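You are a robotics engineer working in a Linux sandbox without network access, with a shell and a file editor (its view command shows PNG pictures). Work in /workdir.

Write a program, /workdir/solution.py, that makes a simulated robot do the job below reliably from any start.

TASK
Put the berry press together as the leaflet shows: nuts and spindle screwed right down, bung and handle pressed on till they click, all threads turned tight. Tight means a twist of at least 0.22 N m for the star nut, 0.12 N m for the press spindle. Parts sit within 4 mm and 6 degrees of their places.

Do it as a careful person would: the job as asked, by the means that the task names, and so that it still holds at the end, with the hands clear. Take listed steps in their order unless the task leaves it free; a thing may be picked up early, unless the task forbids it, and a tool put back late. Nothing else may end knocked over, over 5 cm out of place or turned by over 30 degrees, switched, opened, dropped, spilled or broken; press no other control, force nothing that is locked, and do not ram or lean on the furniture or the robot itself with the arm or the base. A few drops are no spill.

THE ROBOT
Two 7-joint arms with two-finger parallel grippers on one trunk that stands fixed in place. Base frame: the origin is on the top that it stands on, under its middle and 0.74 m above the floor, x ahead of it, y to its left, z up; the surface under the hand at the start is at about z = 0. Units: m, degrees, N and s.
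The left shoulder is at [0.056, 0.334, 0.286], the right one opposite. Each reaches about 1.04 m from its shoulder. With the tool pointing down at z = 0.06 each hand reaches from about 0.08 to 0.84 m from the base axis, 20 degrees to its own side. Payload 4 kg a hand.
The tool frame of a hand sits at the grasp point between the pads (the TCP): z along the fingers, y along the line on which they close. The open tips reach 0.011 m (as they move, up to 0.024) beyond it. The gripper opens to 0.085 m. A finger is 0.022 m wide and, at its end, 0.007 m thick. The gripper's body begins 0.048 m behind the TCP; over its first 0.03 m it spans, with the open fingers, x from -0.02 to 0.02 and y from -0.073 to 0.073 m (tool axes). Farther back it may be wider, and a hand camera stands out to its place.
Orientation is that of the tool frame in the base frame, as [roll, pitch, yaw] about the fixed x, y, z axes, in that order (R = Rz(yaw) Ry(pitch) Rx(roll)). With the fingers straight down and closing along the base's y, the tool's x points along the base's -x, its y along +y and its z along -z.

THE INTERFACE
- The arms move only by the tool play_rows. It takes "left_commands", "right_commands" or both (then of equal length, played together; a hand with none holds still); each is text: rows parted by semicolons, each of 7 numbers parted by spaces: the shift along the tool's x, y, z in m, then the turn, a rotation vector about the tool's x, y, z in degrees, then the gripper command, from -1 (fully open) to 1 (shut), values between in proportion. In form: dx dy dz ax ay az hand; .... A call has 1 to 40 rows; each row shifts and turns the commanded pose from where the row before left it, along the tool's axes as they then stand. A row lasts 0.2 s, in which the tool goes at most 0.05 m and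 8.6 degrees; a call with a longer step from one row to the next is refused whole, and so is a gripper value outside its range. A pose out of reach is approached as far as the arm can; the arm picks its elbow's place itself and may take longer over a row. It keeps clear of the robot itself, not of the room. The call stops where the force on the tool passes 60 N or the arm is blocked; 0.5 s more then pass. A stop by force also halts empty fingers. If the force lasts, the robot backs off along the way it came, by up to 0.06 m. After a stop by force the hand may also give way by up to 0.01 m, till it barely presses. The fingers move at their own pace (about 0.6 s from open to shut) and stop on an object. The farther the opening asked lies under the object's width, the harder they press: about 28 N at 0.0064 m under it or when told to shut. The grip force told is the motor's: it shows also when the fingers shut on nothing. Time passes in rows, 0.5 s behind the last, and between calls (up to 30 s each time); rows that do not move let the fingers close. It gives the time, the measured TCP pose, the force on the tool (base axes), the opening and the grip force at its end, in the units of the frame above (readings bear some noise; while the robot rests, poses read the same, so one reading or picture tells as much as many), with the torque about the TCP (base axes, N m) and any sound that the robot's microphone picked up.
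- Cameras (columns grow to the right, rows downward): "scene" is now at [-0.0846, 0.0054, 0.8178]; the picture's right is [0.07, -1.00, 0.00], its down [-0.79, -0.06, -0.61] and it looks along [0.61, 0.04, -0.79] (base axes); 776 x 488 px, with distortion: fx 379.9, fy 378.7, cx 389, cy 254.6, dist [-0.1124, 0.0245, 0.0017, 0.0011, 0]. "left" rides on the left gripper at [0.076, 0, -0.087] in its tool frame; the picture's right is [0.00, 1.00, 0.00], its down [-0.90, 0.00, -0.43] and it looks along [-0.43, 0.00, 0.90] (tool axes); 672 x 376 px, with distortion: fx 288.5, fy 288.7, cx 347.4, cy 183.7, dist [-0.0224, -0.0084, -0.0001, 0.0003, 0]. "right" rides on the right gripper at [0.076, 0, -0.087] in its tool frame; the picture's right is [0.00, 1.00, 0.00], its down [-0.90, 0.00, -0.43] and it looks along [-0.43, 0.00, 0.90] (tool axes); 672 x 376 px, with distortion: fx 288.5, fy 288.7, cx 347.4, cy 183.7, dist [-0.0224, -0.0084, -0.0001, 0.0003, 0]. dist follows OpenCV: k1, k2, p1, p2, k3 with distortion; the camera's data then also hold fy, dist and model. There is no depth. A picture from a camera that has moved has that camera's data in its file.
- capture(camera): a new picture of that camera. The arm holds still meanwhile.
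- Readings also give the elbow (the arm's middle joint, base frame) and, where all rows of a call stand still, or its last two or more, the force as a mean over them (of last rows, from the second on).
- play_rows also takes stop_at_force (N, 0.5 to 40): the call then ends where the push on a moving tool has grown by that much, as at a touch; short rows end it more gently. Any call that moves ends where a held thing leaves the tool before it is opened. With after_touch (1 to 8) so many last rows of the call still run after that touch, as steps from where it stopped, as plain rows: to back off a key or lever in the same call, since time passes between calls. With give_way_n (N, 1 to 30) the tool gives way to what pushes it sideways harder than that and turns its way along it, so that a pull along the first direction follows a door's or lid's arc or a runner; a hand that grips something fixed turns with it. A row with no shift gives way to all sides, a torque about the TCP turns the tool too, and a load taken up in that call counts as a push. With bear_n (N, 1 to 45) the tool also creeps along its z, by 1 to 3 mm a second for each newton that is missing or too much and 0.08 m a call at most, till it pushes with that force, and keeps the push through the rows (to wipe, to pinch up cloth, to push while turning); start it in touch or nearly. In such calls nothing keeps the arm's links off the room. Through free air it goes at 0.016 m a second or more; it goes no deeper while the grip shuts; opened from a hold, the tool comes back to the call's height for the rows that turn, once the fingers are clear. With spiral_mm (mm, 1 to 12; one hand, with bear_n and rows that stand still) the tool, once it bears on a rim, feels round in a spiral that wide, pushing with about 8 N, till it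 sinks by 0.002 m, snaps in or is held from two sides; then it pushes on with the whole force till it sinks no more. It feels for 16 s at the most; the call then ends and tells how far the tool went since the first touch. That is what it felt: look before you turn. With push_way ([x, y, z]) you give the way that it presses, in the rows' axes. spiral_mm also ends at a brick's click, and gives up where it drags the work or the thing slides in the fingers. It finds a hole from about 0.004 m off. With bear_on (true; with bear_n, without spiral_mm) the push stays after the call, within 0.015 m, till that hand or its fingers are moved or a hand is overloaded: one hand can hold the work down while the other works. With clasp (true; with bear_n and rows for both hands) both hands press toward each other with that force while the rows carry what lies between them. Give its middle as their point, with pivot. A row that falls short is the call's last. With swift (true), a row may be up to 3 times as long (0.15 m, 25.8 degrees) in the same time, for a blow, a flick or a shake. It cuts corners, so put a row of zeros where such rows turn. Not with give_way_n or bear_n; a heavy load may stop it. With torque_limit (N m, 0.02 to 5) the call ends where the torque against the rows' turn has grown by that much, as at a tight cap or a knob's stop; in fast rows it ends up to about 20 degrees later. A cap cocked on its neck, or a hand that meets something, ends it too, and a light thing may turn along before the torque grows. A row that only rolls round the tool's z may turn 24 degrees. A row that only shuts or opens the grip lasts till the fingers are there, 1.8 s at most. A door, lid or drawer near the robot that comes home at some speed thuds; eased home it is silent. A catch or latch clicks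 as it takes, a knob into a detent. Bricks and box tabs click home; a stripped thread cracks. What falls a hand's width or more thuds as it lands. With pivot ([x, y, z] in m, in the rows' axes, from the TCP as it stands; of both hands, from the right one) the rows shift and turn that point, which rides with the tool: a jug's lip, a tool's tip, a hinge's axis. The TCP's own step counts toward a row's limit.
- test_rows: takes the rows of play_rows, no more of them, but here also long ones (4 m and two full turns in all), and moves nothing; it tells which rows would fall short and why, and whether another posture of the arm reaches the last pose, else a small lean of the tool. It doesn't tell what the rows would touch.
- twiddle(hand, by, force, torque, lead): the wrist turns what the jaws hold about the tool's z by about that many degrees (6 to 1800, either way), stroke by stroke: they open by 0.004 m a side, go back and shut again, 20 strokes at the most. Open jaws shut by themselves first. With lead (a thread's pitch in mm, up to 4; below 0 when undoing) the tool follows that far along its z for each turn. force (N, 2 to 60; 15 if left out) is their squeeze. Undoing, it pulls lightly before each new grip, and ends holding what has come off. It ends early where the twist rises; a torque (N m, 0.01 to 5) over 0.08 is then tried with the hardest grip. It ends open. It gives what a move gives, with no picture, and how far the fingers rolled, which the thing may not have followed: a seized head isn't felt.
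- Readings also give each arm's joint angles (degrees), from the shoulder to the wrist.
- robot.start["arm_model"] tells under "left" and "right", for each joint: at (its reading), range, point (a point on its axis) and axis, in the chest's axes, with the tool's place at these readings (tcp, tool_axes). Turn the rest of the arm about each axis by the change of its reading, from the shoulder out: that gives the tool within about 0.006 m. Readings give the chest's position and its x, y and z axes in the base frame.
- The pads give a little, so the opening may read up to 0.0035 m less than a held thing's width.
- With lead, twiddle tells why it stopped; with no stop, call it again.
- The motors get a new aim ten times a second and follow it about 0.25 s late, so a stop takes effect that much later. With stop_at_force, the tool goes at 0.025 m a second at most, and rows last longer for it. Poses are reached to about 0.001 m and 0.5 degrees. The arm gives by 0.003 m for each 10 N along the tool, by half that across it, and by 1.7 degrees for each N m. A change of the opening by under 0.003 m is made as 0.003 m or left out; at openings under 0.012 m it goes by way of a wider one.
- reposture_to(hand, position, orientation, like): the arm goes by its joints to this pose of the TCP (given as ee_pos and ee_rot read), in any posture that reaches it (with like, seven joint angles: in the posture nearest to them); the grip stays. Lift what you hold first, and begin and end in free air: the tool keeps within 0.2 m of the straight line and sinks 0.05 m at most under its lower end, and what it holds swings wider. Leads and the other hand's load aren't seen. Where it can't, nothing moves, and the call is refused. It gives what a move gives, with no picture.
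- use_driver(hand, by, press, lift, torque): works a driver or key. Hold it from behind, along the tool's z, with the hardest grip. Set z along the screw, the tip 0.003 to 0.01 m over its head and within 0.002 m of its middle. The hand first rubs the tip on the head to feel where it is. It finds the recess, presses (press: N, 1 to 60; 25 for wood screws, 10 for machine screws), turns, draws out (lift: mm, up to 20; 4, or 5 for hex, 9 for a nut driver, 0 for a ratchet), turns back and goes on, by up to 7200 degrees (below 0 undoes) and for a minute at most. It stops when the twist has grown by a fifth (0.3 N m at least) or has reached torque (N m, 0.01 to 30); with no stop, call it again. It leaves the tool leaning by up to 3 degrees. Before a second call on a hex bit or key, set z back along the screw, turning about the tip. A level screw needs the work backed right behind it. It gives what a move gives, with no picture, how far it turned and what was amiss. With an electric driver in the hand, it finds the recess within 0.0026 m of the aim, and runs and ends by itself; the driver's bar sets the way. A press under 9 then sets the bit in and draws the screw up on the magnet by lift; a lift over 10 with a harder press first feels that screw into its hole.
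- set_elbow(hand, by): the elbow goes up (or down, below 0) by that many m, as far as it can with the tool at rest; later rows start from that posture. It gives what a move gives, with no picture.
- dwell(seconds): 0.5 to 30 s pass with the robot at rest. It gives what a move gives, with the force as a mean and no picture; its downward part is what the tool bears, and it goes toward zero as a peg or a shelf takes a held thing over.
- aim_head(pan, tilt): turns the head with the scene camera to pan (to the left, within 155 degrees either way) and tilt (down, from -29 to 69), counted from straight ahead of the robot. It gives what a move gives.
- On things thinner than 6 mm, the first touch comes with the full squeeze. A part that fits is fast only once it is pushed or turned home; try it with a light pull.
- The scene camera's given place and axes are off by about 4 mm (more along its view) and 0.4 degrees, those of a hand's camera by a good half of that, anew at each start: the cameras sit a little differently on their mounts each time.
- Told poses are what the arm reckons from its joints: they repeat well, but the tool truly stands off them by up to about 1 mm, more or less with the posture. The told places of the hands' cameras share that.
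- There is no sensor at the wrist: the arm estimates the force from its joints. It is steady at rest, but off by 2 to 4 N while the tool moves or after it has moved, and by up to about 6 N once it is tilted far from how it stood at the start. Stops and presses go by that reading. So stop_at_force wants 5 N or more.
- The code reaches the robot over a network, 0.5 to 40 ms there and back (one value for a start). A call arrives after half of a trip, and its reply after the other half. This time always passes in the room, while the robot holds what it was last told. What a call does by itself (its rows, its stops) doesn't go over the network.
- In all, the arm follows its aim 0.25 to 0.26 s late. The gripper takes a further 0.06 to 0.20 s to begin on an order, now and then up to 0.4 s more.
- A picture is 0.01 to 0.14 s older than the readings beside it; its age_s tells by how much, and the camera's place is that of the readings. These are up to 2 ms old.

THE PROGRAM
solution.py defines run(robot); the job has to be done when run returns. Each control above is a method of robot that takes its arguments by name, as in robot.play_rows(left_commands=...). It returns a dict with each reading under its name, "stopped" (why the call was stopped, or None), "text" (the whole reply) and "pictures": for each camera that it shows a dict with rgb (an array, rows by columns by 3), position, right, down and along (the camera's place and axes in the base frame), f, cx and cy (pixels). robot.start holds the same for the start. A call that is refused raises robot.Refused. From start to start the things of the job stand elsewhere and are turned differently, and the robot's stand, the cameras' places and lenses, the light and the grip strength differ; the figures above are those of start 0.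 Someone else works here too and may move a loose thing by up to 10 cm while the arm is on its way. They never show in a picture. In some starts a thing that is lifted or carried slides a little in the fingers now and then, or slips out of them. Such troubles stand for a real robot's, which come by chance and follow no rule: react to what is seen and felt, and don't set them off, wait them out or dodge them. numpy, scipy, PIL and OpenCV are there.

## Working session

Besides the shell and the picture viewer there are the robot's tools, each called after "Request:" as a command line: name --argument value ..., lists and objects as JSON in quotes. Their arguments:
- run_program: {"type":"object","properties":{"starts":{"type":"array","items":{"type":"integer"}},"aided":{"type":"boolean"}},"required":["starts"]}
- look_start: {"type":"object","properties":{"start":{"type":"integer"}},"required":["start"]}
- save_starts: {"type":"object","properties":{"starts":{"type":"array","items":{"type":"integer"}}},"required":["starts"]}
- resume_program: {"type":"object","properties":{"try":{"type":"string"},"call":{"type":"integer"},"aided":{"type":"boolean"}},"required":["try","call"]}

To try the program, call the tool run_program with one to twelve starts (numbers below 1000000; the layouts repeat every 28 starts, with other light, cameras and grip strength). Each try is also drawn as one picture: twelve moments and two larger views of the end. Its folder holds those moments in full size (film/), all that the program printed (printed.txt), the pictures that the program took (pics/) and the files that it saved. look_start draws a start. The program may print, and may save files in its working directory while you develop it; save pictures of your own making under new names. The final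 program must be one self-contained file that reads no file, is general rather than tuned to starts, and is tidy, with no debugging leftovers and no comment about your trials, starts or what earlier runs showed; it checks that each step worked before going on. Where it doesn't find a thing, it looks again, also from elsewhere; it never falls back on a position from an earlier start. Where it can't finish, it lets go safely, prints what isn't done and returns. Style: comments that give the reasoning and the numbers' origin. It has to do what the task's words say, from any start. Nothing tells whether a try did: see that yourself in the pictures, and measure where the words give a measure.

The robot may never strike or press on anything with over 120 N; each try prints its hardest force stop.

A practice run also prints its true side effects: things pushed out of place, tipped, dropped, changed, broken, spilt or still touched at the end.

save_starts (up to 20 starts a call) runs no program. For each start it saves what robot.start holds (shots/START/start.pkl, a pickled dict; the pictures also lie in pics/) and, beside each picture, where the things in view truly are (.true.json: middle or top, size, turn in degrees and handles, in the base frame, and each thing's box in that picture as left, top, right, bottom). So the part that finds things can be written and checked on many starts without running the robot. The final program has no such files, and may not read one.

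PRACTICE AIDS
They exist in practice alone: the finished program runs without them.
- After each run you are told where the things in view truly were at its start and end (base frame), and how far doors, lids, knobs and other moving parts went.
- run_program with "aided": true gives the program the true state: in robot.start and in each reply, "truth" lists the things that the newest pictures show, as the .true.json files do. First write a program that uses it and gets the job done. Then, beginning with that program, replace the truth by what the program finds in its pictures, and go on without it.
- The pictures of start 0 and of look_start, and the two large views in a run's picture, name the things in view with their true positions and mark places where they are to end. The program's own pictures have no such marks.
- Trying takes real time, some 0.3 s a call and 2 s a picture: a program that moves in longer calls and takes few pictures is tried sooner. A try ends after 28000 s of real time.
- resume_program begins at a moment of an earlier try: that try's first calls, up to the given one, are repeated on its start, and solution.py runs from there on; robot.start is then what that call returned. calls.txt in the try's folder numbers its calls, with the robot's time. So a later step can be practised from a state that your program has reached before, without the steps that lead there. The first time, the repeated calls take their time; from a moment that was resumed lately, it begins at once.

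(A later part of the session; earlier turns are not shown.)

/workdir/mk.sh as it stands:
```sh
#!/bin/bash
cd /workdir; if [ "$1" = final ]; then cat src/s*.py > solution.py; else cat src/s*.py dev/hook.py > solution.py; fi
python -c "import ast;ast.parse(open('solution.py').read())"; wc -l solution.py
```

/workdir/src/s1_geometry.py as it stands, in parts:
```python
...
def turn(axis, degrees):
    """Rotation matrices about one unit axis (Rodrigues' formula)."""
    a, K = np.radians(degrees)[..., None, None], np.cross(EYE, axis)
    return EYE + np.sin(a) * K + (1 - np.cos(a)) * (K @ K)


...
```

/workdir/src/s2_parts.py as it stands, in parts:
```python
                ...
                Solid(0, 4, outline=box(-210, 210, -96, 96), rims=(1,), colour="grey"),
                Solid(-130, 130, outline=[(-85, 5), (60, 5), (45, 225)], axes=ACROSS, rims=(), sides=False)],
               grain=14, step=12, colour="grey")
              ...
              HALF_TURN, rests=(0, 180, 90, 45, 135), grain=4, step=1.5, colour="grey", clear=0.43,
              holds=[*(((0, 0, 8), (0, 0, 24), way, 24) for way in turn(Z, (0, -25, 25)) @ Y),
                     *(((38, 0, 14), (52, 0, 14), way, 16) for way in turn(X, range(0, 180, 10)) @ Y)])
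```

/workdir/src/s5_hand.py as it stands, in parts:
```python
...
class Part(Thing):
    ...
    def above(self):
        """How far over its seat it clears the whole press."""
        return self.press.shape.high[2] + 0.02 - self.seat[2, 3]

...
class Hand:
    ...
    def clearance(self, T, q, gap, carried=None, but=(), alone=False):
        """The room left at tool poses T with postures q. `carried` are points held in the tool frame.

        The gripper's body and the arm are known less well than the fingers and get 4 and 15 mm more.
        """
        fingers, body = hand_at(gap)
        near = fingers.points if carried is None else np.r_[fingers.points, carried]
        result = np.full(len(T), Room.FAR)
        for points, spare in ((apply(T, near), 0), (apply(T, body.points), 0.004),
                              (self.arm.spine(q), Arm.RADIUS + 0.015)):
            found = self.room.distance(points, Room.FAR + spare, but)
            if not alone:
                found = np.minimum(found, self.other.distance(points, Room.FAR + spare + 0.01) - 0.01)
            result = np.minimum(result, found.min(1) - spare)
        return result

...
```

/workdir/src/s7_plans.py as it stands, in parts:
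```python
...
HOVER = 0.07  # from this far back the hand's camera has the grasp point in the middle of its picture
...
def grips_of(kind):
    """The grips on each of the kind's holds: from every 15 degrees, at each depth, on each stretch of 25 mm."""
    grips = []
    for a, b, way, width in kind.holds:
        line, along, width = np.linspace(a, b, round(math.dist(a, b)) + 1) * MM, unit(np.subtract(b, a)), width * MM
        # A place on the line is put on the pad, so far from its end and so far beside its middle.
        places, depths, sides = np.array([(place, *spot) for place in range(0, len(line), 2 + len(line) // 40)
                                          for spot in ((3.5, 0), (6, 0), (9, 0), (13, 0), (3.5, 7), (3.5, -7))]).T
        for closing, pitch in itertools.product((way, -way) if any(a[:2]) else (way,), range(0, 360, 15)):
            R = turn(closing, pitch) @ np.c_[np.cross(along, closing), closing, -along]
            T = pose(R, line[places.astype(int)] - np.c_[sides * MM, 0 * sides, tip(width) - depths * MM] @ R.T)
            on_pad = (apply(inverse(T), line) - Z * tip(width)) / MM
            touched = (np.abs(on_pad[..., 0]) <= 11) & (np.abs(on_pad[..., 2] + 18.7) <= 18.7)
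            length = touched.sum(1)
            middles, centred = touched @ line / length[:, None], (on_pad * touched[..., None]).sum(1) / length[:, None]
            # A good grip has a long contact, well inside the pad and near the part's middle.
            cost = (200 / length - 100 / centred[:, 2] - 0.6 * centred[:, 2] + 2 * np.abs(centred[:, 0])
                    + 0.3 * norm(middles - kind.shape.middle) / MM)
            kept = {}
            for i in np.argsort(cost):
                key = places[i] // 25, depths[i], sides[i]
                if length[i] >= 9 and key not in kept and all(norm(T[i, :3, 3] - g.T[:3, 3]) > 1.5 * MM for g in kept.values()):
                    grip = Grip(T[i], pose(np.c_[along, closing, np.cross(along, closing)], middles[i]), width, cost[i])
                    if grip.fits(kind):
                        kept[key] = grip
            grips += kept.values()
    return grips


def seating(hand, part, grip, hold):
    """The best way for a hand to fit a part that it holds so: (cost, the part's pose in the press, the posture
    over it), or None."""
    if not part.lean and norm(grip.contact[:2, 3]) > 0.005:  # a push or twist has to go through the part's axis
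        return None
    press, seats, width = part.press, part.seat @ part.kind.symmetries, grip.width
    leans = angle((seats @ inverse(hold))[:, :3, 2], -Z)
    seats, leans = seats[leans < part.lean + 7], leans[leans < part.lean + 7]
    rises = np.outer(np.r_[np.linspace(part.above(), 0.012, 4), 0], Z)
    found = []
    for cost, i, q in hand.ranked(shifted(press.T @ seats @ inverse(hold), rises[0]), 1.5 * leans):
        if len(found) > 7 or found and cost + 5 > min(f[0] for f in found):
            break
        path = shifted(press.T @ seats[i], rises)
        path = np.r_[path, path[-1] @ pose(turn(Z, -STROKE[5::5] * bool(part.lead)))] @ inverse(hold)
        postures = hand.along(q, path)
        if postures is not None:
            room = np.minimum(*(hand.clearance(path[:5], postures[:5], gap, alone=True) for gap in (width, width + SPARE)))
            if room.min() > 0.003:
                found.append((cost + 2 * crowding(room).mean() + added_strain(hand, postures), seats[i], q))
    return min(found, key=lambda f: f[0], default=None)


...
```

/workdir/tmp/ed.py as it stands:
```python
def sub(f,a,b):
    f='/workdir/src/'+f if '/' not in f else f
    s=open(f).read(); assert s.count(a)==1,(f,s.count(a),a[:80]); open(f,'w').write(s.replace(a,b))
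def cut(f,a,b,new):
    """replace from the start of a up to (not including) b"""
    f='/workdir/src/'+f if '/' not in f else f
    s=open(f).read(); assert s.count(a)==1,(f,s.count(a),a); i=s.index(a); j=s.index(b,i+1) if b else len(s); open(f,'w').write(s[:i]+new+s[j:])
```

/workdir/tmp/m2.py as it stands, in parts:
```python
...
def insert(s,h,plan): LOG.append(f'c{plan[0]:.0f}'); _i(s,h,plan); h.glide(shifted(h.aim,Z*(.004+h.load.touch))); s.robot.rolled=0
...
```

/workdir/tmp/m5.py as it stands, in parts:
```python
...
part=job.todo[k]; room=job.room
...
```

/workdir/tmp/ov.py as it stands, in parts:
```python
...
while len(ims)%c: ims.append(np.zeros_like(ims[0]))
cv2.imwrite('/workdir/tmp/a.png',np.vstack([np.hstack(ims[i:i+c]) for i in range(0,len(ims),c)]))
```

```bash
cd /workdir && python - <<'E'
import sys; sys.path.insert(0,'/workdir/tmp')
from ed import *
sub('s2_parts.py','[(-85, 5), (60, 5), (45, 225)]','[(-85, 5), (60, 5), (46, 225), (44, 225)]')
sub('s5_hand.py','Arm.RADIUS + 0.015)','Arm.RADIUS + 0.01)')
sub('s5_hand.py','get 4 and 15 mm more','get 4 and 10 mm more')
sub('s2_parts.py','''for way in turn(Z, (0, -25, 25)) @ Y),
''','''for way in turn(Z, (0, -25, 25)) @ Y),
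                     ((0, 0, 0), (0, 0, 8), X, 24),
''')
sub('s7_plans.py','if length[i] >= 9 and','if length[i] >= 6 and')
E
export OMP_NUM_THREADS=1 OPENBLAS_NUM_THREADS=1; (python tmp/m2.py 19 5 4 21 22 23 24 25 26 > tmp/o1.txt 2>&1 &) ; python tmp/m2.py 14 18 6 7 10 12 15 27 2>&1 | cut -c1-330; sleep 30; cut -c1-330 tmp/o1.txt
```

```text
14 sim 1034 cpu 64 bun:l12@42,r16@80,c52 dra:r22@0,c35 bas:l10@0,c20 ram:l24@0,c33 sle:l19@0,c69 sle:l19@15,c86 yok:l30@0,c30 sta:l36@0,c48 sta:l36@15,PUT,l36@15,PUT,l32@0,c44 spi:l12@8,r29@22,c37 han:l24@15,PUT,r24@0,c86
18 sim 1030 cpu 61 bun:l12@42,r16@80,c53 dra:r22@0,c35 bas:l10@0,c21 ram:l24@0,c35 sle:l19@0,c66 sle:l19@0,c84 yok:l30@0,c33 sta:l32@15,PUT,l36@0,c56 sta:l32@15,PUT,l32@0,c64 spi:l12@8,r29@22,c37(14s) han:l16@20,PUT,l24@0,c60
6 sim 979 cpu 99 bun:l12@10,r16@55,c43 dra:l22@0,c26 bas:l10@0,c33 ram:l24@0,c32 sle:l19@0,c59 sle:l19@15,c89 yok:l30@0,c40 sta:l32@0,c44 sta:l36@0,c46 spi:l12@8,r29@39,c20 han:l24@45,r24@75,c87(64s)
7 sim 1027 cpu 70 bun:l36@30,PUT,l12@4,r16@9,c35(19s) dra:r22@0,c33 bas:l10@0,c24 ram:l24@0,c34 sle:l19@0,c59(12s) sle:l19@0,c63 yok:l30@0,c34 sta:l32@15,PUT,l36@0,c36 sta:l32@15,PUT,l36@0,c34 spi:l12@8,r29@9,c34(13s) han:l16@23,PUT,l24@0,c58
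   LIMIT right [  36.38   61.67  -47.23   10.39   43.82  111.03 -121.55]
10 sim 1025 cpu 46 bun:l12@18,r16@32,c31 dra:l22@6,c60 bas:l10@0,c37 ram:l24@0,c38 sle:l19@15,c88 sle:l19@0,c62 yok:l30@0,c28 sta:l32@15,PUT,l32@0,c39 sta:l32@15,PUT,l32@0,c62 spi:l12@0,r29@9,c81 han:l24@30,PUT,l24@0,c71
12 sim 1002 cpu 53 bun:l16@30,PUT,l16@0,c30 dra:l22@0,c23 bas:l10@0,c24 ram:l24@0,c32 sle:l19@0,c69 sle:l19@0,c63 yok:l30@0,c23 sta:l32@15,PUT,l32@0,c37 sta:l32@15,PUT,l36@0,c36 spi:l12@8,r29@70,c59 han:l16@61,r24@43,c95
15 sim 924 cpu 53 bun:! no hand can g,FAILED dra:l22@0,c22 bas:l10@0,c21 ram:l24@0,c36 sle:l19@0,c65 sle:l19@0,c64 yok:l30@0,c24 sta:l32@15,PUT,l32@0,c37 sta:l32@15,PUT,l32@0,c36 spi:l12@8,r29@9,c55 han:l16@20,PUT,l24@0,c57
27 sim 1029 cpu 45 bun:l12@27,r16@61,c133 dra:l22@0,c21 bas:l10@0,c20 ram:l24@0,c37 sle:l19@0,c59 sle:l19@15,c88 yok:l30@0,c46 sta:l36@15,PUT,l36@0,c36 sta:l32@15,PUT,r36@0,c43 spi:l12@7,r29@56,c49 han:l24@30,PUT,l24@0,c67
   LIMIT right [ 32.52  57.54 -34.88  13.04  31.24 111.51  73.52]
19 sim 1027 cpu 53 bun:l12@16,r16@70,c51 dra:r22@0,c40 bas:l10@0,c23 ram:l24@0,c35 sle:l19@15,c91 sle:l19@0,c65 yok:l30@0,c46 sta:l36@0,c48 sta:l32@15,PUT,l32@0,c64 spi:l12@10,r29@9,c63 han:l24@45,r24@84,c123(14s)
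   LIMIT right [  29.38   56.09  -42.02   40.49   33.76   91.38 -167.14]
   LIMIT right [  28.86   56.58  -44.4    40.43   35.75   91.86 -167.85]
5 sim 1011 cpu 47 bun:l12@21,r16@37,c38(14s) dra:r22@0,c41 bas:l10@0,c20 ram:l24@0,c34 sle:l19@15,c86 sle:l19@0,c61(12s) yok:l30@0,c26 sta:l36@0,c32 sta:l32@15,PUT,r36@0,c45 spi:l12@8,r29@27,c74 han:l24@30,PUT,l24@0,c70
4 sim 951 cpu 54 bun:l12@21,r16@56,c39 dra:l22@0,c19 bas:l10@0,c29 ram:l24@0,c35 sle:l19@15,c91 sle:l19@0,c61 yok:l30@0,c41 sta:l32@0,c33 sta:l32@0,c62 spi:l12@2,r29@16,c25(18s) han:l24@15,PUT,l24@0,c65
21 sim 972 cpu 37 bun:l12@3,r16@37,c35 dra:r22@0,c31 bas:r10@10,c23 ram:l24@1,c64 sle:l19@0,c64 sle:l19@0,c77 yok:l30@0,c35 sta:l22@0,r36@86,c50 sta:l36@0,c48 spi:l12@11,r29@33,c37 han:l24@0,c66
22 sim 1024 cpu 72 bun:l36@15,PUT,l12@4,r16@9,c36(15s) dra:r22@0,c36 bas:l10@0,c25 ram:l24@0,c34 sle:l19@0,c60(13s) sle:l19@0,c63 yok:l30@0,c34 sta:l36@0,c41 sta:l36@15,PUT,l36@0,c35 spi:l12@8,r29@9,c40(21s) han:l24@15,PUT,l24@0,c63
23 sim 959 cpu 36 bun:l12@3,r16@23,c31 dra:r22@0,c24 bas:r10@0,c24 ram:r24@0,c38 sle:r19@15,c86(14s) sle:l19@0,c101 yok:l30@0,c40 sta:l32@0,c37 sta:l32@0,c37 spi:l12@7,r29@58,c26 han:l16@0,r24@90,c75
   LIMIT right [  29.91   57.68  -36.99   30.26   30.81   96.98 -168.69]
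   LIMIT right [  29.36   58.17  -40.19   30.18   33.57   97.45 -169.45]
   LIMIT right [  28.77   58.67  -43.31   30.4    36.24   97.7  -170.27]
   LIMIT right [  27.77   59.27  -46.43   32.04   38.84   96.83 -171.54]
   LIMIT right [  26.84   59.92  -49.26   33.57   41.25   96.05 -172.75]
   LIMIT right [  26.48   60.41  -51.72   33.51   43.4    96.56 -173.34]
   LIMIT right [  33.99   61.27  -50.95   12.06   46.75  110.77 -164.98]
24 sim 1043 cpu 46 bun:l36@45,PUT,l12@4,r16@55,c43(14s) dra:l22@0,c23 bas:l10@0,c34 ram:l24@0,c38 sle:l19@15,c92 sle:l19@0,c62 yok:l30@0,c40 sta:l36@52,c87 sta:l36@15,PUT,l32@0,c58 spi:l12@7,r29@56,c124 han:l24@15,PUT,l24@0,c60
25 sim 909 cpu 37 bun:l12@3,r16@23,c27 dra:r22@0,c25 bas:r10@0,c29 ram:r24@15,c56 sle:r19@15,c84 sle:r19@15,c85(14s) yok:l30@0,c43 sta:l32@0,c37 sta:l32@0,c45 spi:l12@18,r29@70,c32 han:l24@16,c63
26 sim 1011 cpu 45 bun:l12@24,r16@65,c45 dra:r22@0,c34 bas:l10@0,c21 ram:l24@0,c34 sle:l19@0,c62 sle:l19@0,c64 yok:l30@0,c20 sta:l32@15,PUT,l32@0,c66 sta:l36@0,c52 spi:l12@8,r29@9,c29 han:l16@31,r24@17,c62
```

```bash
cd /workdir && python - <<'E'
import sys; sys.path.insert(0,'/workdir/tmp')
from ed import *
sub('s7_plans.py','np.linspace(part.above(), 0.012, 4)','np.linspace(max(part.above(), HOVER), 0.012, 4)')
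sub('s7_plans.py','''the posture
    over it), or None.''','''a posture
    over it), or None.''')
E
export OMP_NUM_THREADS=1 OPENBLAS_NUM_THREADS=1; python tmp/m5.py 15 0 2>&1| cut -c1-200; python tmp/m3.py 15 0 2>&1| cut -c1-200; ./mk.sh
cat > tmp/lg.sh <<'E'
#!/bin/bash
# usage: lg.sh run  -> only the notable lines of the logs
for d in /workdir/runs/$1*; do echo "== $(basename $d) $(tail -1 $d/log.txt | cut -c1-22)"; grep -E "TROUBLE|SLID|HELD2|REFUSED|locate|Error|error|spiral|put_down|left the|thud|crack" $d/log.txt | cut -c1-${2:-150} | head -${3:-14}; done
E
chmod +x tmp/lg.sh; (while true; do free -m | awk '/Mem/{print $3}'; sleep 30; done > tmp/mem.txt 2>&1 &)
```

```text
bung [0.9  0.25 0.02] [ 0.42 -0.91 -0.05] [(array([ 0.32, -0.13]), 44), (array([0.77, 0.28]), 37)]
(-1.1, 71, 12, 46, array([0.86, 0.38, 0.34]), {'boardf': -1.1, 'yokeb': 2.8}, array([-11.,  72.,  -7.,  49., -48.,  41., -64.]))
(-1.1, 114, 12, 46, array([-0.86, -0.38, -0.34]), {'boardf': -1.1, 'yokeb': 2.8}, array([-11.,  72.,  -7.,  49., -48.,  41., 116.]))
(-1.3, 37, 12, 23, array([0.86, 0.38, 0.34]), {'boardf': -1.3, 'leafletS': 2.7}, array([   2.,   73.,   -8.,   35.,    7.,   50., -118.]))
(-1.3, 66, 12, 23, array([-0.86, -0.38, -0.34]), {'boardf': -1.3, 'leafletS': 2.7}, array([ 2., 73., -8., 35.,  7., 50., 62.]))
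(-2.4, 49, 16, 33, array([0.86, 0.38, 0.34]), {'boardf': -2.4}, array([ -2.,  72.,  -8.,  42., -17.,  40., -97.]))
(-2.4, 84, 16, 33, array([-0.86, -0.38, -0.34]), {'boardf': -2.4}, array([ -2.,  72.,  -8.,  42., -17.,  40.,  83.]))
(-3.4, 66, 12, 43, array([0.9 , 0.41, 0.17]), {'boardf': 1.8, 'leafletS': -3.4}, array([-11.,  79.,  -8.,  31., -38.,  56., -82.]))
(-3.4, 103, 12, 43, array([-0.9 , -0.41, -0.17]), {'boardf': 1.8, 'leafletS': -3.4}, array([-11.,  79.,  -8.,  31., -38.,  56.,  98.]))
bung [0.89 0.26 0.02] 93.0
(36, 463) 658
left 156
   ('blocked', 36) 138 [(49, 30), (49, 30), (49, 30), (49, 30), (49, 30), (55, 35), (55, 35), (55, 35)]
   ('blocked', 12) 6 [(66, 43), (98, 58), (103, 43), (137, 58), (153, 72), (191, 72)]
   ('along', 36) 8 [(69, 25), (69, 25), (73, 25), (73, 25), (112, 25), (112, 25), (116, 25), (116, 25)]
   ('along', 12) 2 [(140, 57), (173, 57)]
   ('along', 16) 2 [(158, 57), (192, 57)]
right 104
   ('along', 36) 70 [(109, 50), (109, 50), (113, 50), (113, 50), (119, 50), (119, 50), (120, 50), (120, 50)]
   ('blocked', 36) 34 [(162, 70), (162, 70), (163, 70), (163, 70), (193, 75), (193, 75), (195, 75), (195, 75)]
1910 solution.py
```

Request:
run_program --starts '[1,2,6,21,24,26]' --aided true

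```text
start 1: the program ran to its end; ended at 1620 s after 607 calls; force stops 0; side effects: none; picture: runs/025_start1/film.png
truly, at the start (base frame, m): berry press base middle [0.529, 0.066, 0.089], turned 144.0 degrees; drain plate middle [0.464, -0.169, 0.024], turned 179.0 degrees; press basket middle [0.309, -0.217, 0.052], turned -47.0 degrees; wooden ram middle [0.278, -0.044, 0.055], turned 159.0 degrees; press yoke middle [0.728, 0.254, 0.02], turned 47.0 degrees; spacer sleeve middle [0.601, 0.269, 0.075], turned 45.0 degrees; spacer sleeve middle [0.651, 0.318, 0.075], turned 45.0 degrees; star nut middle [0.742, 0.127, 0.02], turned 45.0 degrees; star nut middle [0.785, 0.228, 0.02], turned -9.0 degrees; press spindle middle [0.75, 0.415, 0.021], turned -88.0 degrees; press handle middle [0.833, 0.359, 0.021], turned 135.0 degrees; outlet bung middle [0.85, 0.199, 0.018], turned 20.0 degrees; berry press leaflet middle [0.378, 0.297, 0.133], turned 48.0 degrees; press parts board middle [0.333, -0.138, 0.005], turned 43.0 degrees; press fittings board middle [0.75, 0.276, 0.02], turned 45.0 degrees
truly, at the end (base frame, m): berry press base middle [0.529, 0.066, 0.089], turned 144.0 degrees; drain plate middle [0.519, 0.05, 0.037], turned -138.0 degrees; press basket middle [0.518, 0.051, 0.071], turned -33.0 degrees; wooden ram middle [0.519, 0.051, 0.098], turned -166.0 degrees; press yoke middle [0.518, 0.052, 0.161], turned -36.0 degrees; spacer sleeve middle [0.449, 0.101, 0.084], turned 18.0 degrees; spacer sleeve middle [0.587, 0.001, 0.084], turned 9.0 degrees; star nut middle [0.587, 0.001, 0.177], turned 32.0 degrees; star nut middle [0.449, 0.101, 0.177], turned -32.0 degrees; press spindle middle [0.518, 0.052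, 0.19], turned -163.0 degrees; press handle middle [0.518, 0.051, 0.235], turned 145.0 degrees; outlet bung middle [0.563, 0.113, 0.046], turned -170.0 degrees
truly, parts that move: citrus press lever turns from 80 (shut) to 0 (open) degrees: 80 at the start, 80 to 80 on the way, 80 at the end
The bung: the fingers have met something on their way to it.
The bung: the fingers have met something on their way to it.
The bung: it has slid in the fingers.
The star nut: the fingers have closed to 37 mm, not 32.
The star nut: the fingers have closed to 37 mm, not 32.
The star nut: the fingers have closed to 37 mm, not 32.
The star nut: the fingers have closed to 37 mm, not 32.
The spindle: it doesn't lie as it was seen before.
The press is put together.

start 2: the program ran to its end; ended at 1445 s after 497 calls; force stops 0; side effects: none; picture: runs/025_start2/film.png
truly, at the start (base frame, m): berry press base middle [0.443, 0.025, 0.089], turned -88.0 degrees; drain plate middle [0.638, -0.188, 0.024], turned 117.0 degrees; press basket middle [0.65, -0.343, 0.052], turned -177.0 degrees; wooden ram middle [0.412, -0.255, 0.055], turned -50.0 degrees; press yoke middle [0.54, 0.298, 0.02], turned 89.0 degrees; spacer sleeve middle [0.436, 0.223, 0.075], turned 87.0 degrees; spacer sleeve middle [0.44, 0.293, 0.075], turned 87.0 degrees; star nut middle [0.636, 0.213, 0.02], turned 87.0 degrees; star nut middle [0.599, 0.302, 0.02], turned -150.0 degrees; press spindle middle [0.407, 0.434, 0.021], turned 24.0 degrees; press handle middle [0.58, 0.482, 0.02], turned 103.0 degrees; outlet bung middle [0.615, 0.39, 0.018], turned -98.0 degrees; press fittings board middle [0.542, 0.328, 0.02], turned 87.0 degrees; berry press leaflet middle [0.2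, -0.019, 0.133], turned 85.0 degrees; press parts board middle [0.541, -0.276, 0.005], turned 90.0 degrees
truly, at the end (base frame, m): berry press base middle [0.443, 0.025, 0.089], turned -88.0 degrees; drain plate middle [0.462, 0.027, 0.037], turned 139.0 degrees; press basket middle [0.461, 0.026, 0.071], turned -156.0 degrees; wooden ram middle [0.462, 0.025, 0.098], turned -21.0 degrees; press yoke middle [0.461, 0.025, 0.161], turned 92.0 degrees; spacer sleeve middle [0.458, 0.111, 0.084], turned -34.0 degrees; spacer sleeve middle [0.464, -0.059, 0.084], turned 89.0 degrees; star nut middle [0.465, -0.059, 0.177], turned 96.0 degrees; star nut middle [0.458, 0.111, 0.177], turned 149.0 degrees; press spindle middle [0.461, 0.025, 0.19], turned 98.0 degrees; press handle middle [0.461, 0.025, 0.234], turned 92.0 degrees; outlet bung middle [0.385, 0.023, 0.046], turned -173.0 degrees
truly, parts that move: citrus press lever turns from 80 (shut) to 0 (open) degrees: 80 at the start, 80 to 80 on the way, 80 at the end
The star nut: the fingers have closed to 37 mm, not 32.
The spindle: it doesn't lie as it was seen before.
The press is put together.

start 6: the program ran to its end; ended at 1406 s after 470 calls; force stops 0; side effects: none; picture: runs/025_start6/film.png
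truly, at the start (base frame, m): berry press base middle [0.437, 0.02, 0.089], turned 137.0 degrees; drain plate middle [0.413, -0.241, 0.024], turned 180.0 degrees; press basket middle [0.296, -0.363, 0.052], turned 119.0 degrees; wooden ram middle [0.212, -0.076, 0.055], turned -66.0 degrees; press yoke middle [0.658, 0.184, 0.02], turned 47.0 degrees; spacer sleeve middle [0.53, 0.198, 0.075], turned 45.0 degrees; spacer sleeve middle [0.58, 0.247, 0.075], turned 45.0 degrees; star nut middle [0.672, 0.056, 0.02], turned 45.0 degrees; star nut middle [0.725, 0.109, 0.02], turned 45.0 degrees; press spindle middle [0.507, 0.374, 0.012], turned 168.0 degrees; press handle middle [0.857, 0.31, 0.012], turned 118.0 degrees; outlet bung middle [0.792, 0.19, 0.018], turned -110.0 degrees; berry press leaflet middle [0.281, 0.255, 0.133], turned 47.0 degrees; press parts board middle [0.262, -0.212, 0.005], turned 45.0 degrees; press fittings board middle [0.679, 0.205, 0.02], turned 45.0 degrees
truly, at the end (base frame, m): berry press base middle [0.437, 0.02, 0.089], turned 137.0 degrees; drain plate middle [0.425, 0.007, 0.037], turned -146.0 degrees; press basket middle [0.424, 0.006, 0.071], turned -143.0 degrees; wooden ram middle [0.425, 0.007, 0.098], turned -32.0 degrees; press yoke middle [0.425, 0.006, 0.161], turned 138.0 degrees; spacer sleeve middle [0.363, 0.065, 0.084], turned 18.0 degrees; spacer sleeve middle [0.487, -0.051, 0.084], turned 13.0 degrees; star nut middle [0.487, -0.051, 0.177], turned 82.0 degrees; star nut middle [0.362, 0.064, 0.177], turned 21.0 degrees; press spindle middle [0.425, 0.006, 0.19], turned -38.0 degrees; press handle middle [0.425, 0.006, 0.234], turned -42.0 degrees; citrus press lever middle [0.702, 0.715, 0.386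], turned to 80.0 degrees (shut 80.0, open 0.0)
truly, parts that move: citrus press lever turns from 80 (shut) to 0 (open) degrees: 80 at the start, 80 to 80 on the way, 80 at the end
The sleeve: it doesn't lie as it was seen before.
The press is put together.

start 21: the program ran to its end; ended at 1030 s after 472 calls; force stops 0; side effects: press nut0 is still touched; picture: runs/025_start21/film.png
truly, at the start (base frame, m): berry press base middle [0.428, 0.077, 0.089], turned 85.0 degrees; drain plate middle [0.483, -0.287, 0.024], turned 158.0 degrees; press basket middle [0.64, -0.293, 0.05], turned 170.0 degrees; wooden ram middle [0.33, -0.254, 0.053], turned -79.0 degrees; press yoke middle [0.481, 0.359, 0.02], turned 86.0 degrees; spacer sleeve middle [0.372, 0.291, 0.075], turned 84.0 degrees; spacer sleeve middle [0.38, 0.361, 0.075], turned 84.0 degrees; star nut middle [0.649, 0.256, 0.016], turned 81.0 degrees; star nut middle [0.603, 0.343, 0.02], turned 43.0 degrees; press spindle middle [0.367, 0.423, 0.021], turned 140.0 degrees; press handle middle [0.477, 0.508, 0.021], turned -15.0 degrees; outlet bung middle [0.577, 0.443, 0.018], turned -12.0 degrees; press fittings board middle [0.484, 0.389, 0.02], turned 84.0 degrees; berry press leaflet middle [0.167, -0.028, 0.133], turned 89.0 degrees; press parts board middle [0.485, -0.215, 0.005], turned 90.0 degrees
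truly, at the end (base frame, m): berry press base middle [0.428, 0.077, 0.089], turned 85.0 degrees; drain plate middle [0.41, 0.079, 0.037], turned -177.0 degrees; press basket middle [0.41, 0.078, 0.071], turned -180.0 degrees; wooden ram middle [0.41, 0.077, 0.098], turned -55.0 degrees; press yoke middle [0.409, 0.078, 0.161], turned 85.0 degrees; spacer sleeve middle [0.401, -0.006, 0.084], turned 49.0 degrees; spacer sleeve middle [0.417, 0.163, 0.084], turned 56.0 degrees; star nut middle [0.487, 0.502, 0.582], turned -68.0 degrees; star nut middle [0.417, 0.163, 0.177], turned -32.0 degrees; press spindle middle [0.367, 0.424, 0.021], turned 126.0 degrees; press handle middle [0.477, 0.508, 0.021], turned -15.0 degrees
truly, parts that move: citrus press lever turns from 80 (shut) to 0 (open) degrees: 80 at the start, 80 to 80 on the way, 80 at the end
The star nut: the fingers have closed to 37 mm, not 32.
The star nut: the fingers have closed to 37 mm, not 32.
The star nut: the fingers have closed to 37 mm, not 32.
The star nut: it has slid in the fingers.
The star nut: it has slid in the fingers.
The star nut: the fingers have closed to 37 mm, not 32.
The star nut: there is no place to set it down.
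The star nut: there is no place to set it down.
The star nut: the fingers have closed to 37 mm, not 32.
The star nut: there is no place to set it down.
The star nut: there is no place to set it down.
The star nut: there is no place to set it down.
The star nut: there is no place to set it down.
Stopped: it fails again and again. Not fitted: star nut, spindle, handle.

start 24: the program ran to its end; ended at 1178 s after 620 calls; force stops 0; side effects: none; picture: runs/025_start24/film.png
truly, at the start (base frame, m): berry press base middle [0.565, 0.058, 0.089], turned -31.0 degrees; drain plate middle [0.398, -0.131, 0.024], turned -131.0 degrees; press basket middle [0.306, -0.222, 0.052], turned 44.0 degrees; wooden ram middle [0.251, -0.075, 0.055], turned 149.0 degrees; press yoke middle [0.728, 0.255, 0.02], turned 47.0 degrees; spacer sleeve middle [0.601, 0.269, 0.075], turned 45.0 degrees; spacer sleeve middle [0.651, 0.318, 0.075], turned 45.0 degrees; star nut middle [0.808, 0.109, 0.014], turned -127.0 degrees; star nut middle [0.776, 0.218, 0.02], turned -66.0 degrees; press spindle middle [0.753, 0.408, 0.021], turned -120.0 degrees; press handle middle [0.833, 0.359, 0.021], turned 135.0 degrees; outlet bung middle [0.916, 0.25, 0.018], turned 65.0 degrees; berry press leaflet middle [0.359, 0.355, 0.133], turned 40.0 degrees; press parts board middle [0.318, -0.127, 0.005], turned 44.0 degrees
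truly, at the end (base frame, m): berry press base middle [0.565, 0.058, 0.089], turned -31.0 degrees; drain plate middle [0.398, -0.131, 0.024], turned -131.0 degrees; press basket middle [0.306, -0.222, 0.052], turned 44.0 degrees; wooden ram middle [0.251, -0.075, 0.055], turned 149.0 degrees; press yoke middle [0.728, 0.255, 0.02], turned 47.0 degrees; spacer sleeve middle [0.601, 0.269, 0.075], turned 45.0 degrees; spacer sleeve middle [0.651, 0.318, 0.075], turned 45.0 degrees; star nut middle [0.808, 0.109, 0.014], turned -127.0 degrees; star nut middle [0.776, 0.218, 0.02], turned -66.0 degrees; press spindle middle [0.753, 0.408, 0.021], turned -120.0 degrees; press handle middle [0.833, 0.359, 0.021], turned 135.0 degrees; outlet bung middle [0.916, 0.25, 0.018], turned 65.0 degrees
truly, parts that move: citrus press lever turns from 80 (shut) to 0 (open) degrees: 80 at the start, 80 to 80 on the way, 80 at the end
Stopped: the star nut is nowhere to be seen. Not fitted: bung, drain plate, basket, ram, sleeve, sleeve, yoke, star nut, star nut, spindle, handle.

start 26: the program ran to its end; ended at 1442 s after 568 calls; force stops 0; side effects: none; picture: runs/025_start26/film.png
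truly, at the start (base frame, m): berry press base middle [0.498, 0.085, 0.089], turned 47.0 degrees; drain plate middle [0.409, -0.121, 0.024], turned 50.0 degrees; press basket middle [0.326, -0.252, 0.052], turned -39.0 degrees; wooden ram middle [0.216, -0.058, 0.055], turned 99.0 degrees; press yoke middle [0.715, 0.272, 0.02], turned 51.0 degrees; spacer sleeve middle [0.587, 0.277, 0.075], turned 49.0 degrees; spacer sleeve middle [0.633, 0.33, 0.075], turned 49.0 degrees; star nut middle [0.775, 0.15, 0.02], turned 78.0 degrees; star nut middle [0.77, 0.244, 0.02], turned 124.0 degrees; press spindle middle [0.665, 0.404, 0.021], turned 169.0 degrees; press handle middle [0.855, 0.42, 0.012], turned 145.0 degrees; outlet bung middle [0.858, 0.231, 0.018], turned -42.0 degrees; berry press leaflet middle [0.307, 0.281, 0.133], turned 51.0 degrees; press parts board middle [0.309, -0.135, 0.005], turned 50.0 degrees
truly, at the end (base frame, m): berry press base middle [0.498, 0.085, 0.089], turned 47.0 degrees; drain plate middle [0.484, 0.1, 0.037], turned 87.0 degrees; press basket middle [0.484, 0.099, 0.071], turned -33.0 degrees; wooden ram middle [0.485, 0.099, 0.098], turned 142.0 degrees; press yoke middle [0.485, 0.098, 0.161], turned 47.0 degrees; spacer sleeve middle [0.544, 0.16, 0.084], turned 33.0 degrees; spacer sleeve middle [0.426, 0.036, 0.084], turned 13.0 degrees; star nut middle [0.426, 0.036, 0.177], turned 47.0 degrees; star nut middle [0.543, 0.16, 0.177], turned 105.0 degrees; press spindle middle [0.665, 0.404, 0.021], turned 169.0 degrees; press handle middle [0.855, 0.42, 0.012], turned 145.0 degrees; outlet bung middle [0.54, 0.045, 0.046], turned 152.0 degrees
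truly, parts that move: citrus press lever turns from 80 (shut) to 0 (open) degrees: 80 at the start, 80 to 80 on the way, 80 at the end
The bung: it doesn't lie as it was seen before.
The basket: it doesn't lie as it was seen before.
The star nut: the fingers have closed to 37 mm, not 32.
The spindle: no hand can get at it.
The spindle: no hand can get at it.
The spindle: no hand can get at it.
The spindle: no hand can get at it.
The spindle: no hand can get at it.
The spindle: no hand can get at it.
The spindle: no hand can get at it.
The spindle: no hand can get at it.
The spindle: no hand can get at it.
The spindle: no hand can get at it.
Stopped: it fails again and again. Not fitted: spindle, handle.
```

```bash
cd /workdir; sort -n tmp/mem.txt | tail -1; tmp/lg.sh 025
```

```text
3475
== 025_start1 [  1620 #607 c 194] EN
[   210 # 93 c 106] TROUBLE in pass_over : the fingers have met something on their way to it
[   229 #109 c 107] TROUBLE in pass_over : the fingers have met something on their way to it
[   230 #111 c 107]   held bung 0.38 SLID vs grip d [ 0.2 -0.   0.1] r [-0.  -0.7 -0.1] mid [330.   20.3 252.3] tilt 29 err [3.  3.3 3.3]
[   233 #114 c 108]   HELD2 bung 1.42 vs grip d [ 1.9 -0.1 -1.2] r [ 0.  28.9 -0.1] mid [326.6  17.8 247.5] tilt 53 err [-0.4  0.8 -1.5]
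[   238 #116 c 108] TROUBLE in attempt : it has slid in the fingers
[   575 #303 c 145]     play_rows {'bear_n': 8, 'spiral_mm': 4} ['stopped in row 2 (left hand): it sank and bears '] p [512.2  55.9 173.8] F [ 0.9 -0.
[   598 #317 c 149]   held star nut 0.56 SLID vs grip d [-0.5  0.  -0.4] r [0.  1.9 0. ] mid [785.7 227.9  78.1] tilt 2 err [ 0.7 -0.1 -0.9]
[   609 #323 c 149]   HELD2 star nut 0.55 vs grip d [ 0.1  0.  -1. ] r [-0.1  3.   0.3] mid [786.1 227.8  78.8] tilt 3 err [ 1.1 -0.2 -0.2]
[   614 #325 c 149]   put_down
[   865 #375 c 152] TROUBLE in close_on : the fingers have closed to 37 mm, not 32
[   867 #377 c 152]   locate
[   904 #395 c 154] TROUBLE in close_on : the fingers have closed to 37 mm, not 32
[   906 #397 c 154]   locate
[   942 #415 c 157] TROUBLE in close_on : the fingers have closed to 37 mm, not 32
== 025_start2 [  1444 #497 c 181] EN
[   194 # 75 c  98]   put_down
[   521 #248 c 156] REFUSED reposture_to [694.6  -9.  225.7] it found no way there; nothing moved
[   523 #250 c 156] REFUSED reposture_to [694.6  -9.  225.7] it found no way there; nothing moved
[   607 #300 c 160]   held yoke 0.59 SLID vs grip d [ 0.6 -0.   0.5] r [0.1 0.8 0.4] mid [461.7  26.2 207.7] tilt 0 err [-0.3  0.2 -0.3]
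[   612 #303 c 161]   HELD2 yoke 0.70 vs grip d [ 0.9  0.  -0.3] r [0.5 0.3 0.3] mid [461.8  26.5 208.2] tilt 1 err [-0.2  0.5  0.2]
[   618 #307 c 161]   held yoke 0.59 SLID vs grip d [ 0.9 -0.  -0.3] r [0.5 0.4 0.3] mid [461.5  26.2 200. ] tilt 0 err [-0.5  0.2  0. ]
[   623 #310 c 161]   HELD2 yoke 0.68 vs grip d [ 0.9  0.1 -0.3] r [0.5 0.2 0.2] mid [461.5  26.2 200. ] tilt 0 err [-0.5  0.2 -0. ]
[   638 #314 c 162]     play_rows {'bear_n': 8, 'spiral_mm': 4} ['stopped in row 2 (left hand): it sank and bears '] p [461.8  -6.8 174.6] F [ 0.1  0.
[   652 #325 c 163] TROUBLE in close_on : the fingers have closed to 37 mm, not 32
[   654 #327 c 163]   locate
[   685 #346 c 165]   held star nut 0.59 SLID vs grip d [-0.6 -0.  -0.5] r [-0.   1.3 -0. ] mid [635.2 212.8  78.9] tilt 2 err [ 0.2 -0.2 -1.1]
[   693 #351 c 165]   HELD2 star nut 0.77 vs grip d [-0.3  0.  -1.2] r [ 0.   0.6 -0.1] mid [635.2 212.6  79.6] tilt 1 err [ 0.2 -0.4 -0.4]
[  1163 #415 c 171] TROUBLE in confirm : it doesn't lie as it was seen before
== 025_start21 [  1030 #472 c 160] EN
[   531 #263 c 129]     play_rows {'bear_n': 8, 'spiral_mm': 4} ['stopped in row 2 (left hand): it sank and bears '] p [408.5  74.2 173.9] F [-0.8 -1.
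[   546 #274 c 130] TROUBLE in close_on : the fingers have closed to 37 mm, not 32
[   549 #276 c 130]   locate
[   574 #292 c 131] TROUBLE in close_on : the fingers have closed to 37 mm, not 32
[   577 #294 c 131]   locate
[   603 #310 c 133] TROUBLE in close_on : the fingers have closed to 37 mm, not 32
[   605 #312 c 133]   locate
[   860 #365 c 138]   held star nut 0.35 SLID vs grip d [0.6 0.1 0.4] r [ 0.   0.8 -0.1] mid [649.7 258.   72.9] tilt 90 err [ 0.7  2.  -2.1]
[   868 #369 c 139]   HELD2 star nut 0.61 vs grip d [ 4.3  0.6 -0.5] r [-1.2  5.2  0.1] mid [648.6 254.3  73.9] tilt 91 err [-1.4 -1.7 -1.1]
[   874 #371 c 139] TROUBLE in attempt : it has slid in the fingers
[   876 #373 c 139]   held star nut 0.47 SLID vs grip d [ 4.3  0.4 -0.5] r [-1.4  5.6 -0.1] mid [648.8 254.3  73.9] tilt 92 err [-1.2 -1.7 -1.1]
[   882 #377 c 139]   HELD2 star nut 0.57 vs grip d [ 3.6  0.3 -2. ] r [-1.2  6.1  0. ] mid [649.  254.9  75.3] tilt 91 err [-1.  -1.1  0.3]
[   887 #379 c 140]   put_down
[   892 #382 c 141]   held star nut 0.57 SLID vs grip d [ 3.4  0.2 -2.1] r [-1.   6.5 -0. ] mid [ 511.  -112.5   93.8] tilt 90 err [-1.  -0.5 -0.2]
== 025_start24 [  1178 #620 c 143] EN
[   166 # 69 c  78]   locate
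[   684 #299 c 115] REFUSED reposture_to [  9.  112.3 251.9] it found no way there; nothing moved
[   686 #301 c 115] REFUSED reposture_to [  9.  112.3 251.9] it found no way there; nothing moved
[   686 #302 c 115] REFUSED reposture_to [ 32.7 112.7 246.2] it found no way there; nothing moved
[   801 #371 c 123] REFUSED reposture_to [245.5   6.8 380.7] it found no way there; nothing moved
[   801 #372 c 123] REFUSED reposture_to [  0.3  48.5 287.6] it found no way there; nothing moved
[   804 #374 c 123] REFUSED reposture_to [  0.3  48.5 287.6] it found no way there; nothing moved
[   852 #399 c 125] REFUSED reposture_to [ 19.8  23.2 209.8] it found no way there; nothing moved
[   854 #401 c 125] REFUSED reposture_to [ 19.8  23.2 209.8] it found no way there; nothing moved
[   855 #403 c 125] REFUSED reposture_to [ 19.8  23.2 209.8] it found no way there; nothing moved
[   855 #404 c 125] REFUSED reposture_to [  4.8  10.7 209.8] it found no way there; nothing moved
[   856 #406 c 125] REFUSED reposture_to [  4.8  10.7 209.8] it found no way there; nothing moved
[   857 #408 c 125] REFUSED reposture_to [  4.8  10.7 209.8] it found no way there; nothing moved
[   857 #409 c 125] REFUSED reposture_to [-13.5   4.  209.8] it found no way there; nothing moved
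== 025_start26 [  1442 #568 c 197] EN
[    55 # 25 c  13] REFUSED reposture_to [ 57.4 -42.  329.3] it found no way there; nothing moved
[    57 # 27 c  13] REFUSED reposture_to [ 57.4 -42.  329.3] it found no way there; nothing moved
[    58 # 29 c  13] REFUSED reposture_to [ 57.4 -42.  329.3] it found no way there; nothing moved
[   240 #101 c 104]   put_down
[   261 #114 c 107] TROUBLE in confirm : it doesn't lie as it was seen before
[   400 #192 c 125] TROUBLE in confirm : it doesn't lie as it was seen before
[   636 #317 c 155]     play_rows {'bear_n': 8, 'spiral_mm': 4} ['stopped in row 2 (left hand): it sank and bears '] p [470.7  82.7 173.9] F [-1.2 -1.
[   660 #332 c 156]   held star nut 0.59 SLID vs grip d [-0.  -0.1 -0. ] r [ 0.   1.5 -0. ] mid [769.4 245.1  77.7] tilt 2 err [-0.6  0.1 -2.3]
[   672 #338 c 157]   HELD2 star nut 0.66 vs grip d [ 0.2  0.1 -0.2] r [ 0.   2.5 -0. ] mid [769.8 244.8  78. ] tilt 3 err [-0.2 -0.2 -2. ]
[   694 #350 c 158]   held star nut 0.59 SLID vs grip d [ 0.3 -0.1 -0.3] r [-0.1  2.7 -0. ] mid [542.6 159.7 199.1] tilt 0 err [-0.4 -0.3 -1.9]
[   706 #357 c 159]   HELD2 star nut 0.50 vs grip d [ 0.5 -0.1 -0.7] r [-0.   2.4 -0. ] mid [542.8 159.7 199.4] tilt 0 err [-0.2 -0.3 -1.6]
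[   939 #387 c 164]   put_down
[   970 #405 c 165] TROUBLE in close_on : the fingers have closed to 37 mm, not 32
[   972 #407 c 165]   locate
== 025_start6 [  1406 #470 c 229] EN
[   478 #241 c 147] TROUBLE in confirm : it doesn't lie as it was seen before
[  1067 #371 c 177] REFUSED reposture_to [483.  499.8 588.7] it found no way there; nothing moved
```

```bash
cd /workdir && ls && wc -l src/* && cat mk.sh && ls runs | tail -12
```

```text
dev
mk.sh
pics
runs
shots
solution.py
src
start0
tmp
  212 src/s1_geometry.py
  103 src/s2_parts.py
  115 src/s3_arm.py
  271 src/s4_vision.py
  356 src/s5_hand.py
  102 src/s6_find.py
  230 src/s7_plans.py
  402 src/s8_job.py
 1791 total
#!/bin/bash
cd /workdir; if [ "$1" = final ]; then cat src/s*.py > solution.py; else cat src/s*.py dev/hook.py > solution.py; fi
python -c "import ast;ast.parse(open('solution.py').read())"; wc -l solution.py
020_start26
020_start6
021_start0
022_start0
023_start0
024_start0
025_start1
025_start2
025_start21
025_start24
025_start26
025_start6
```

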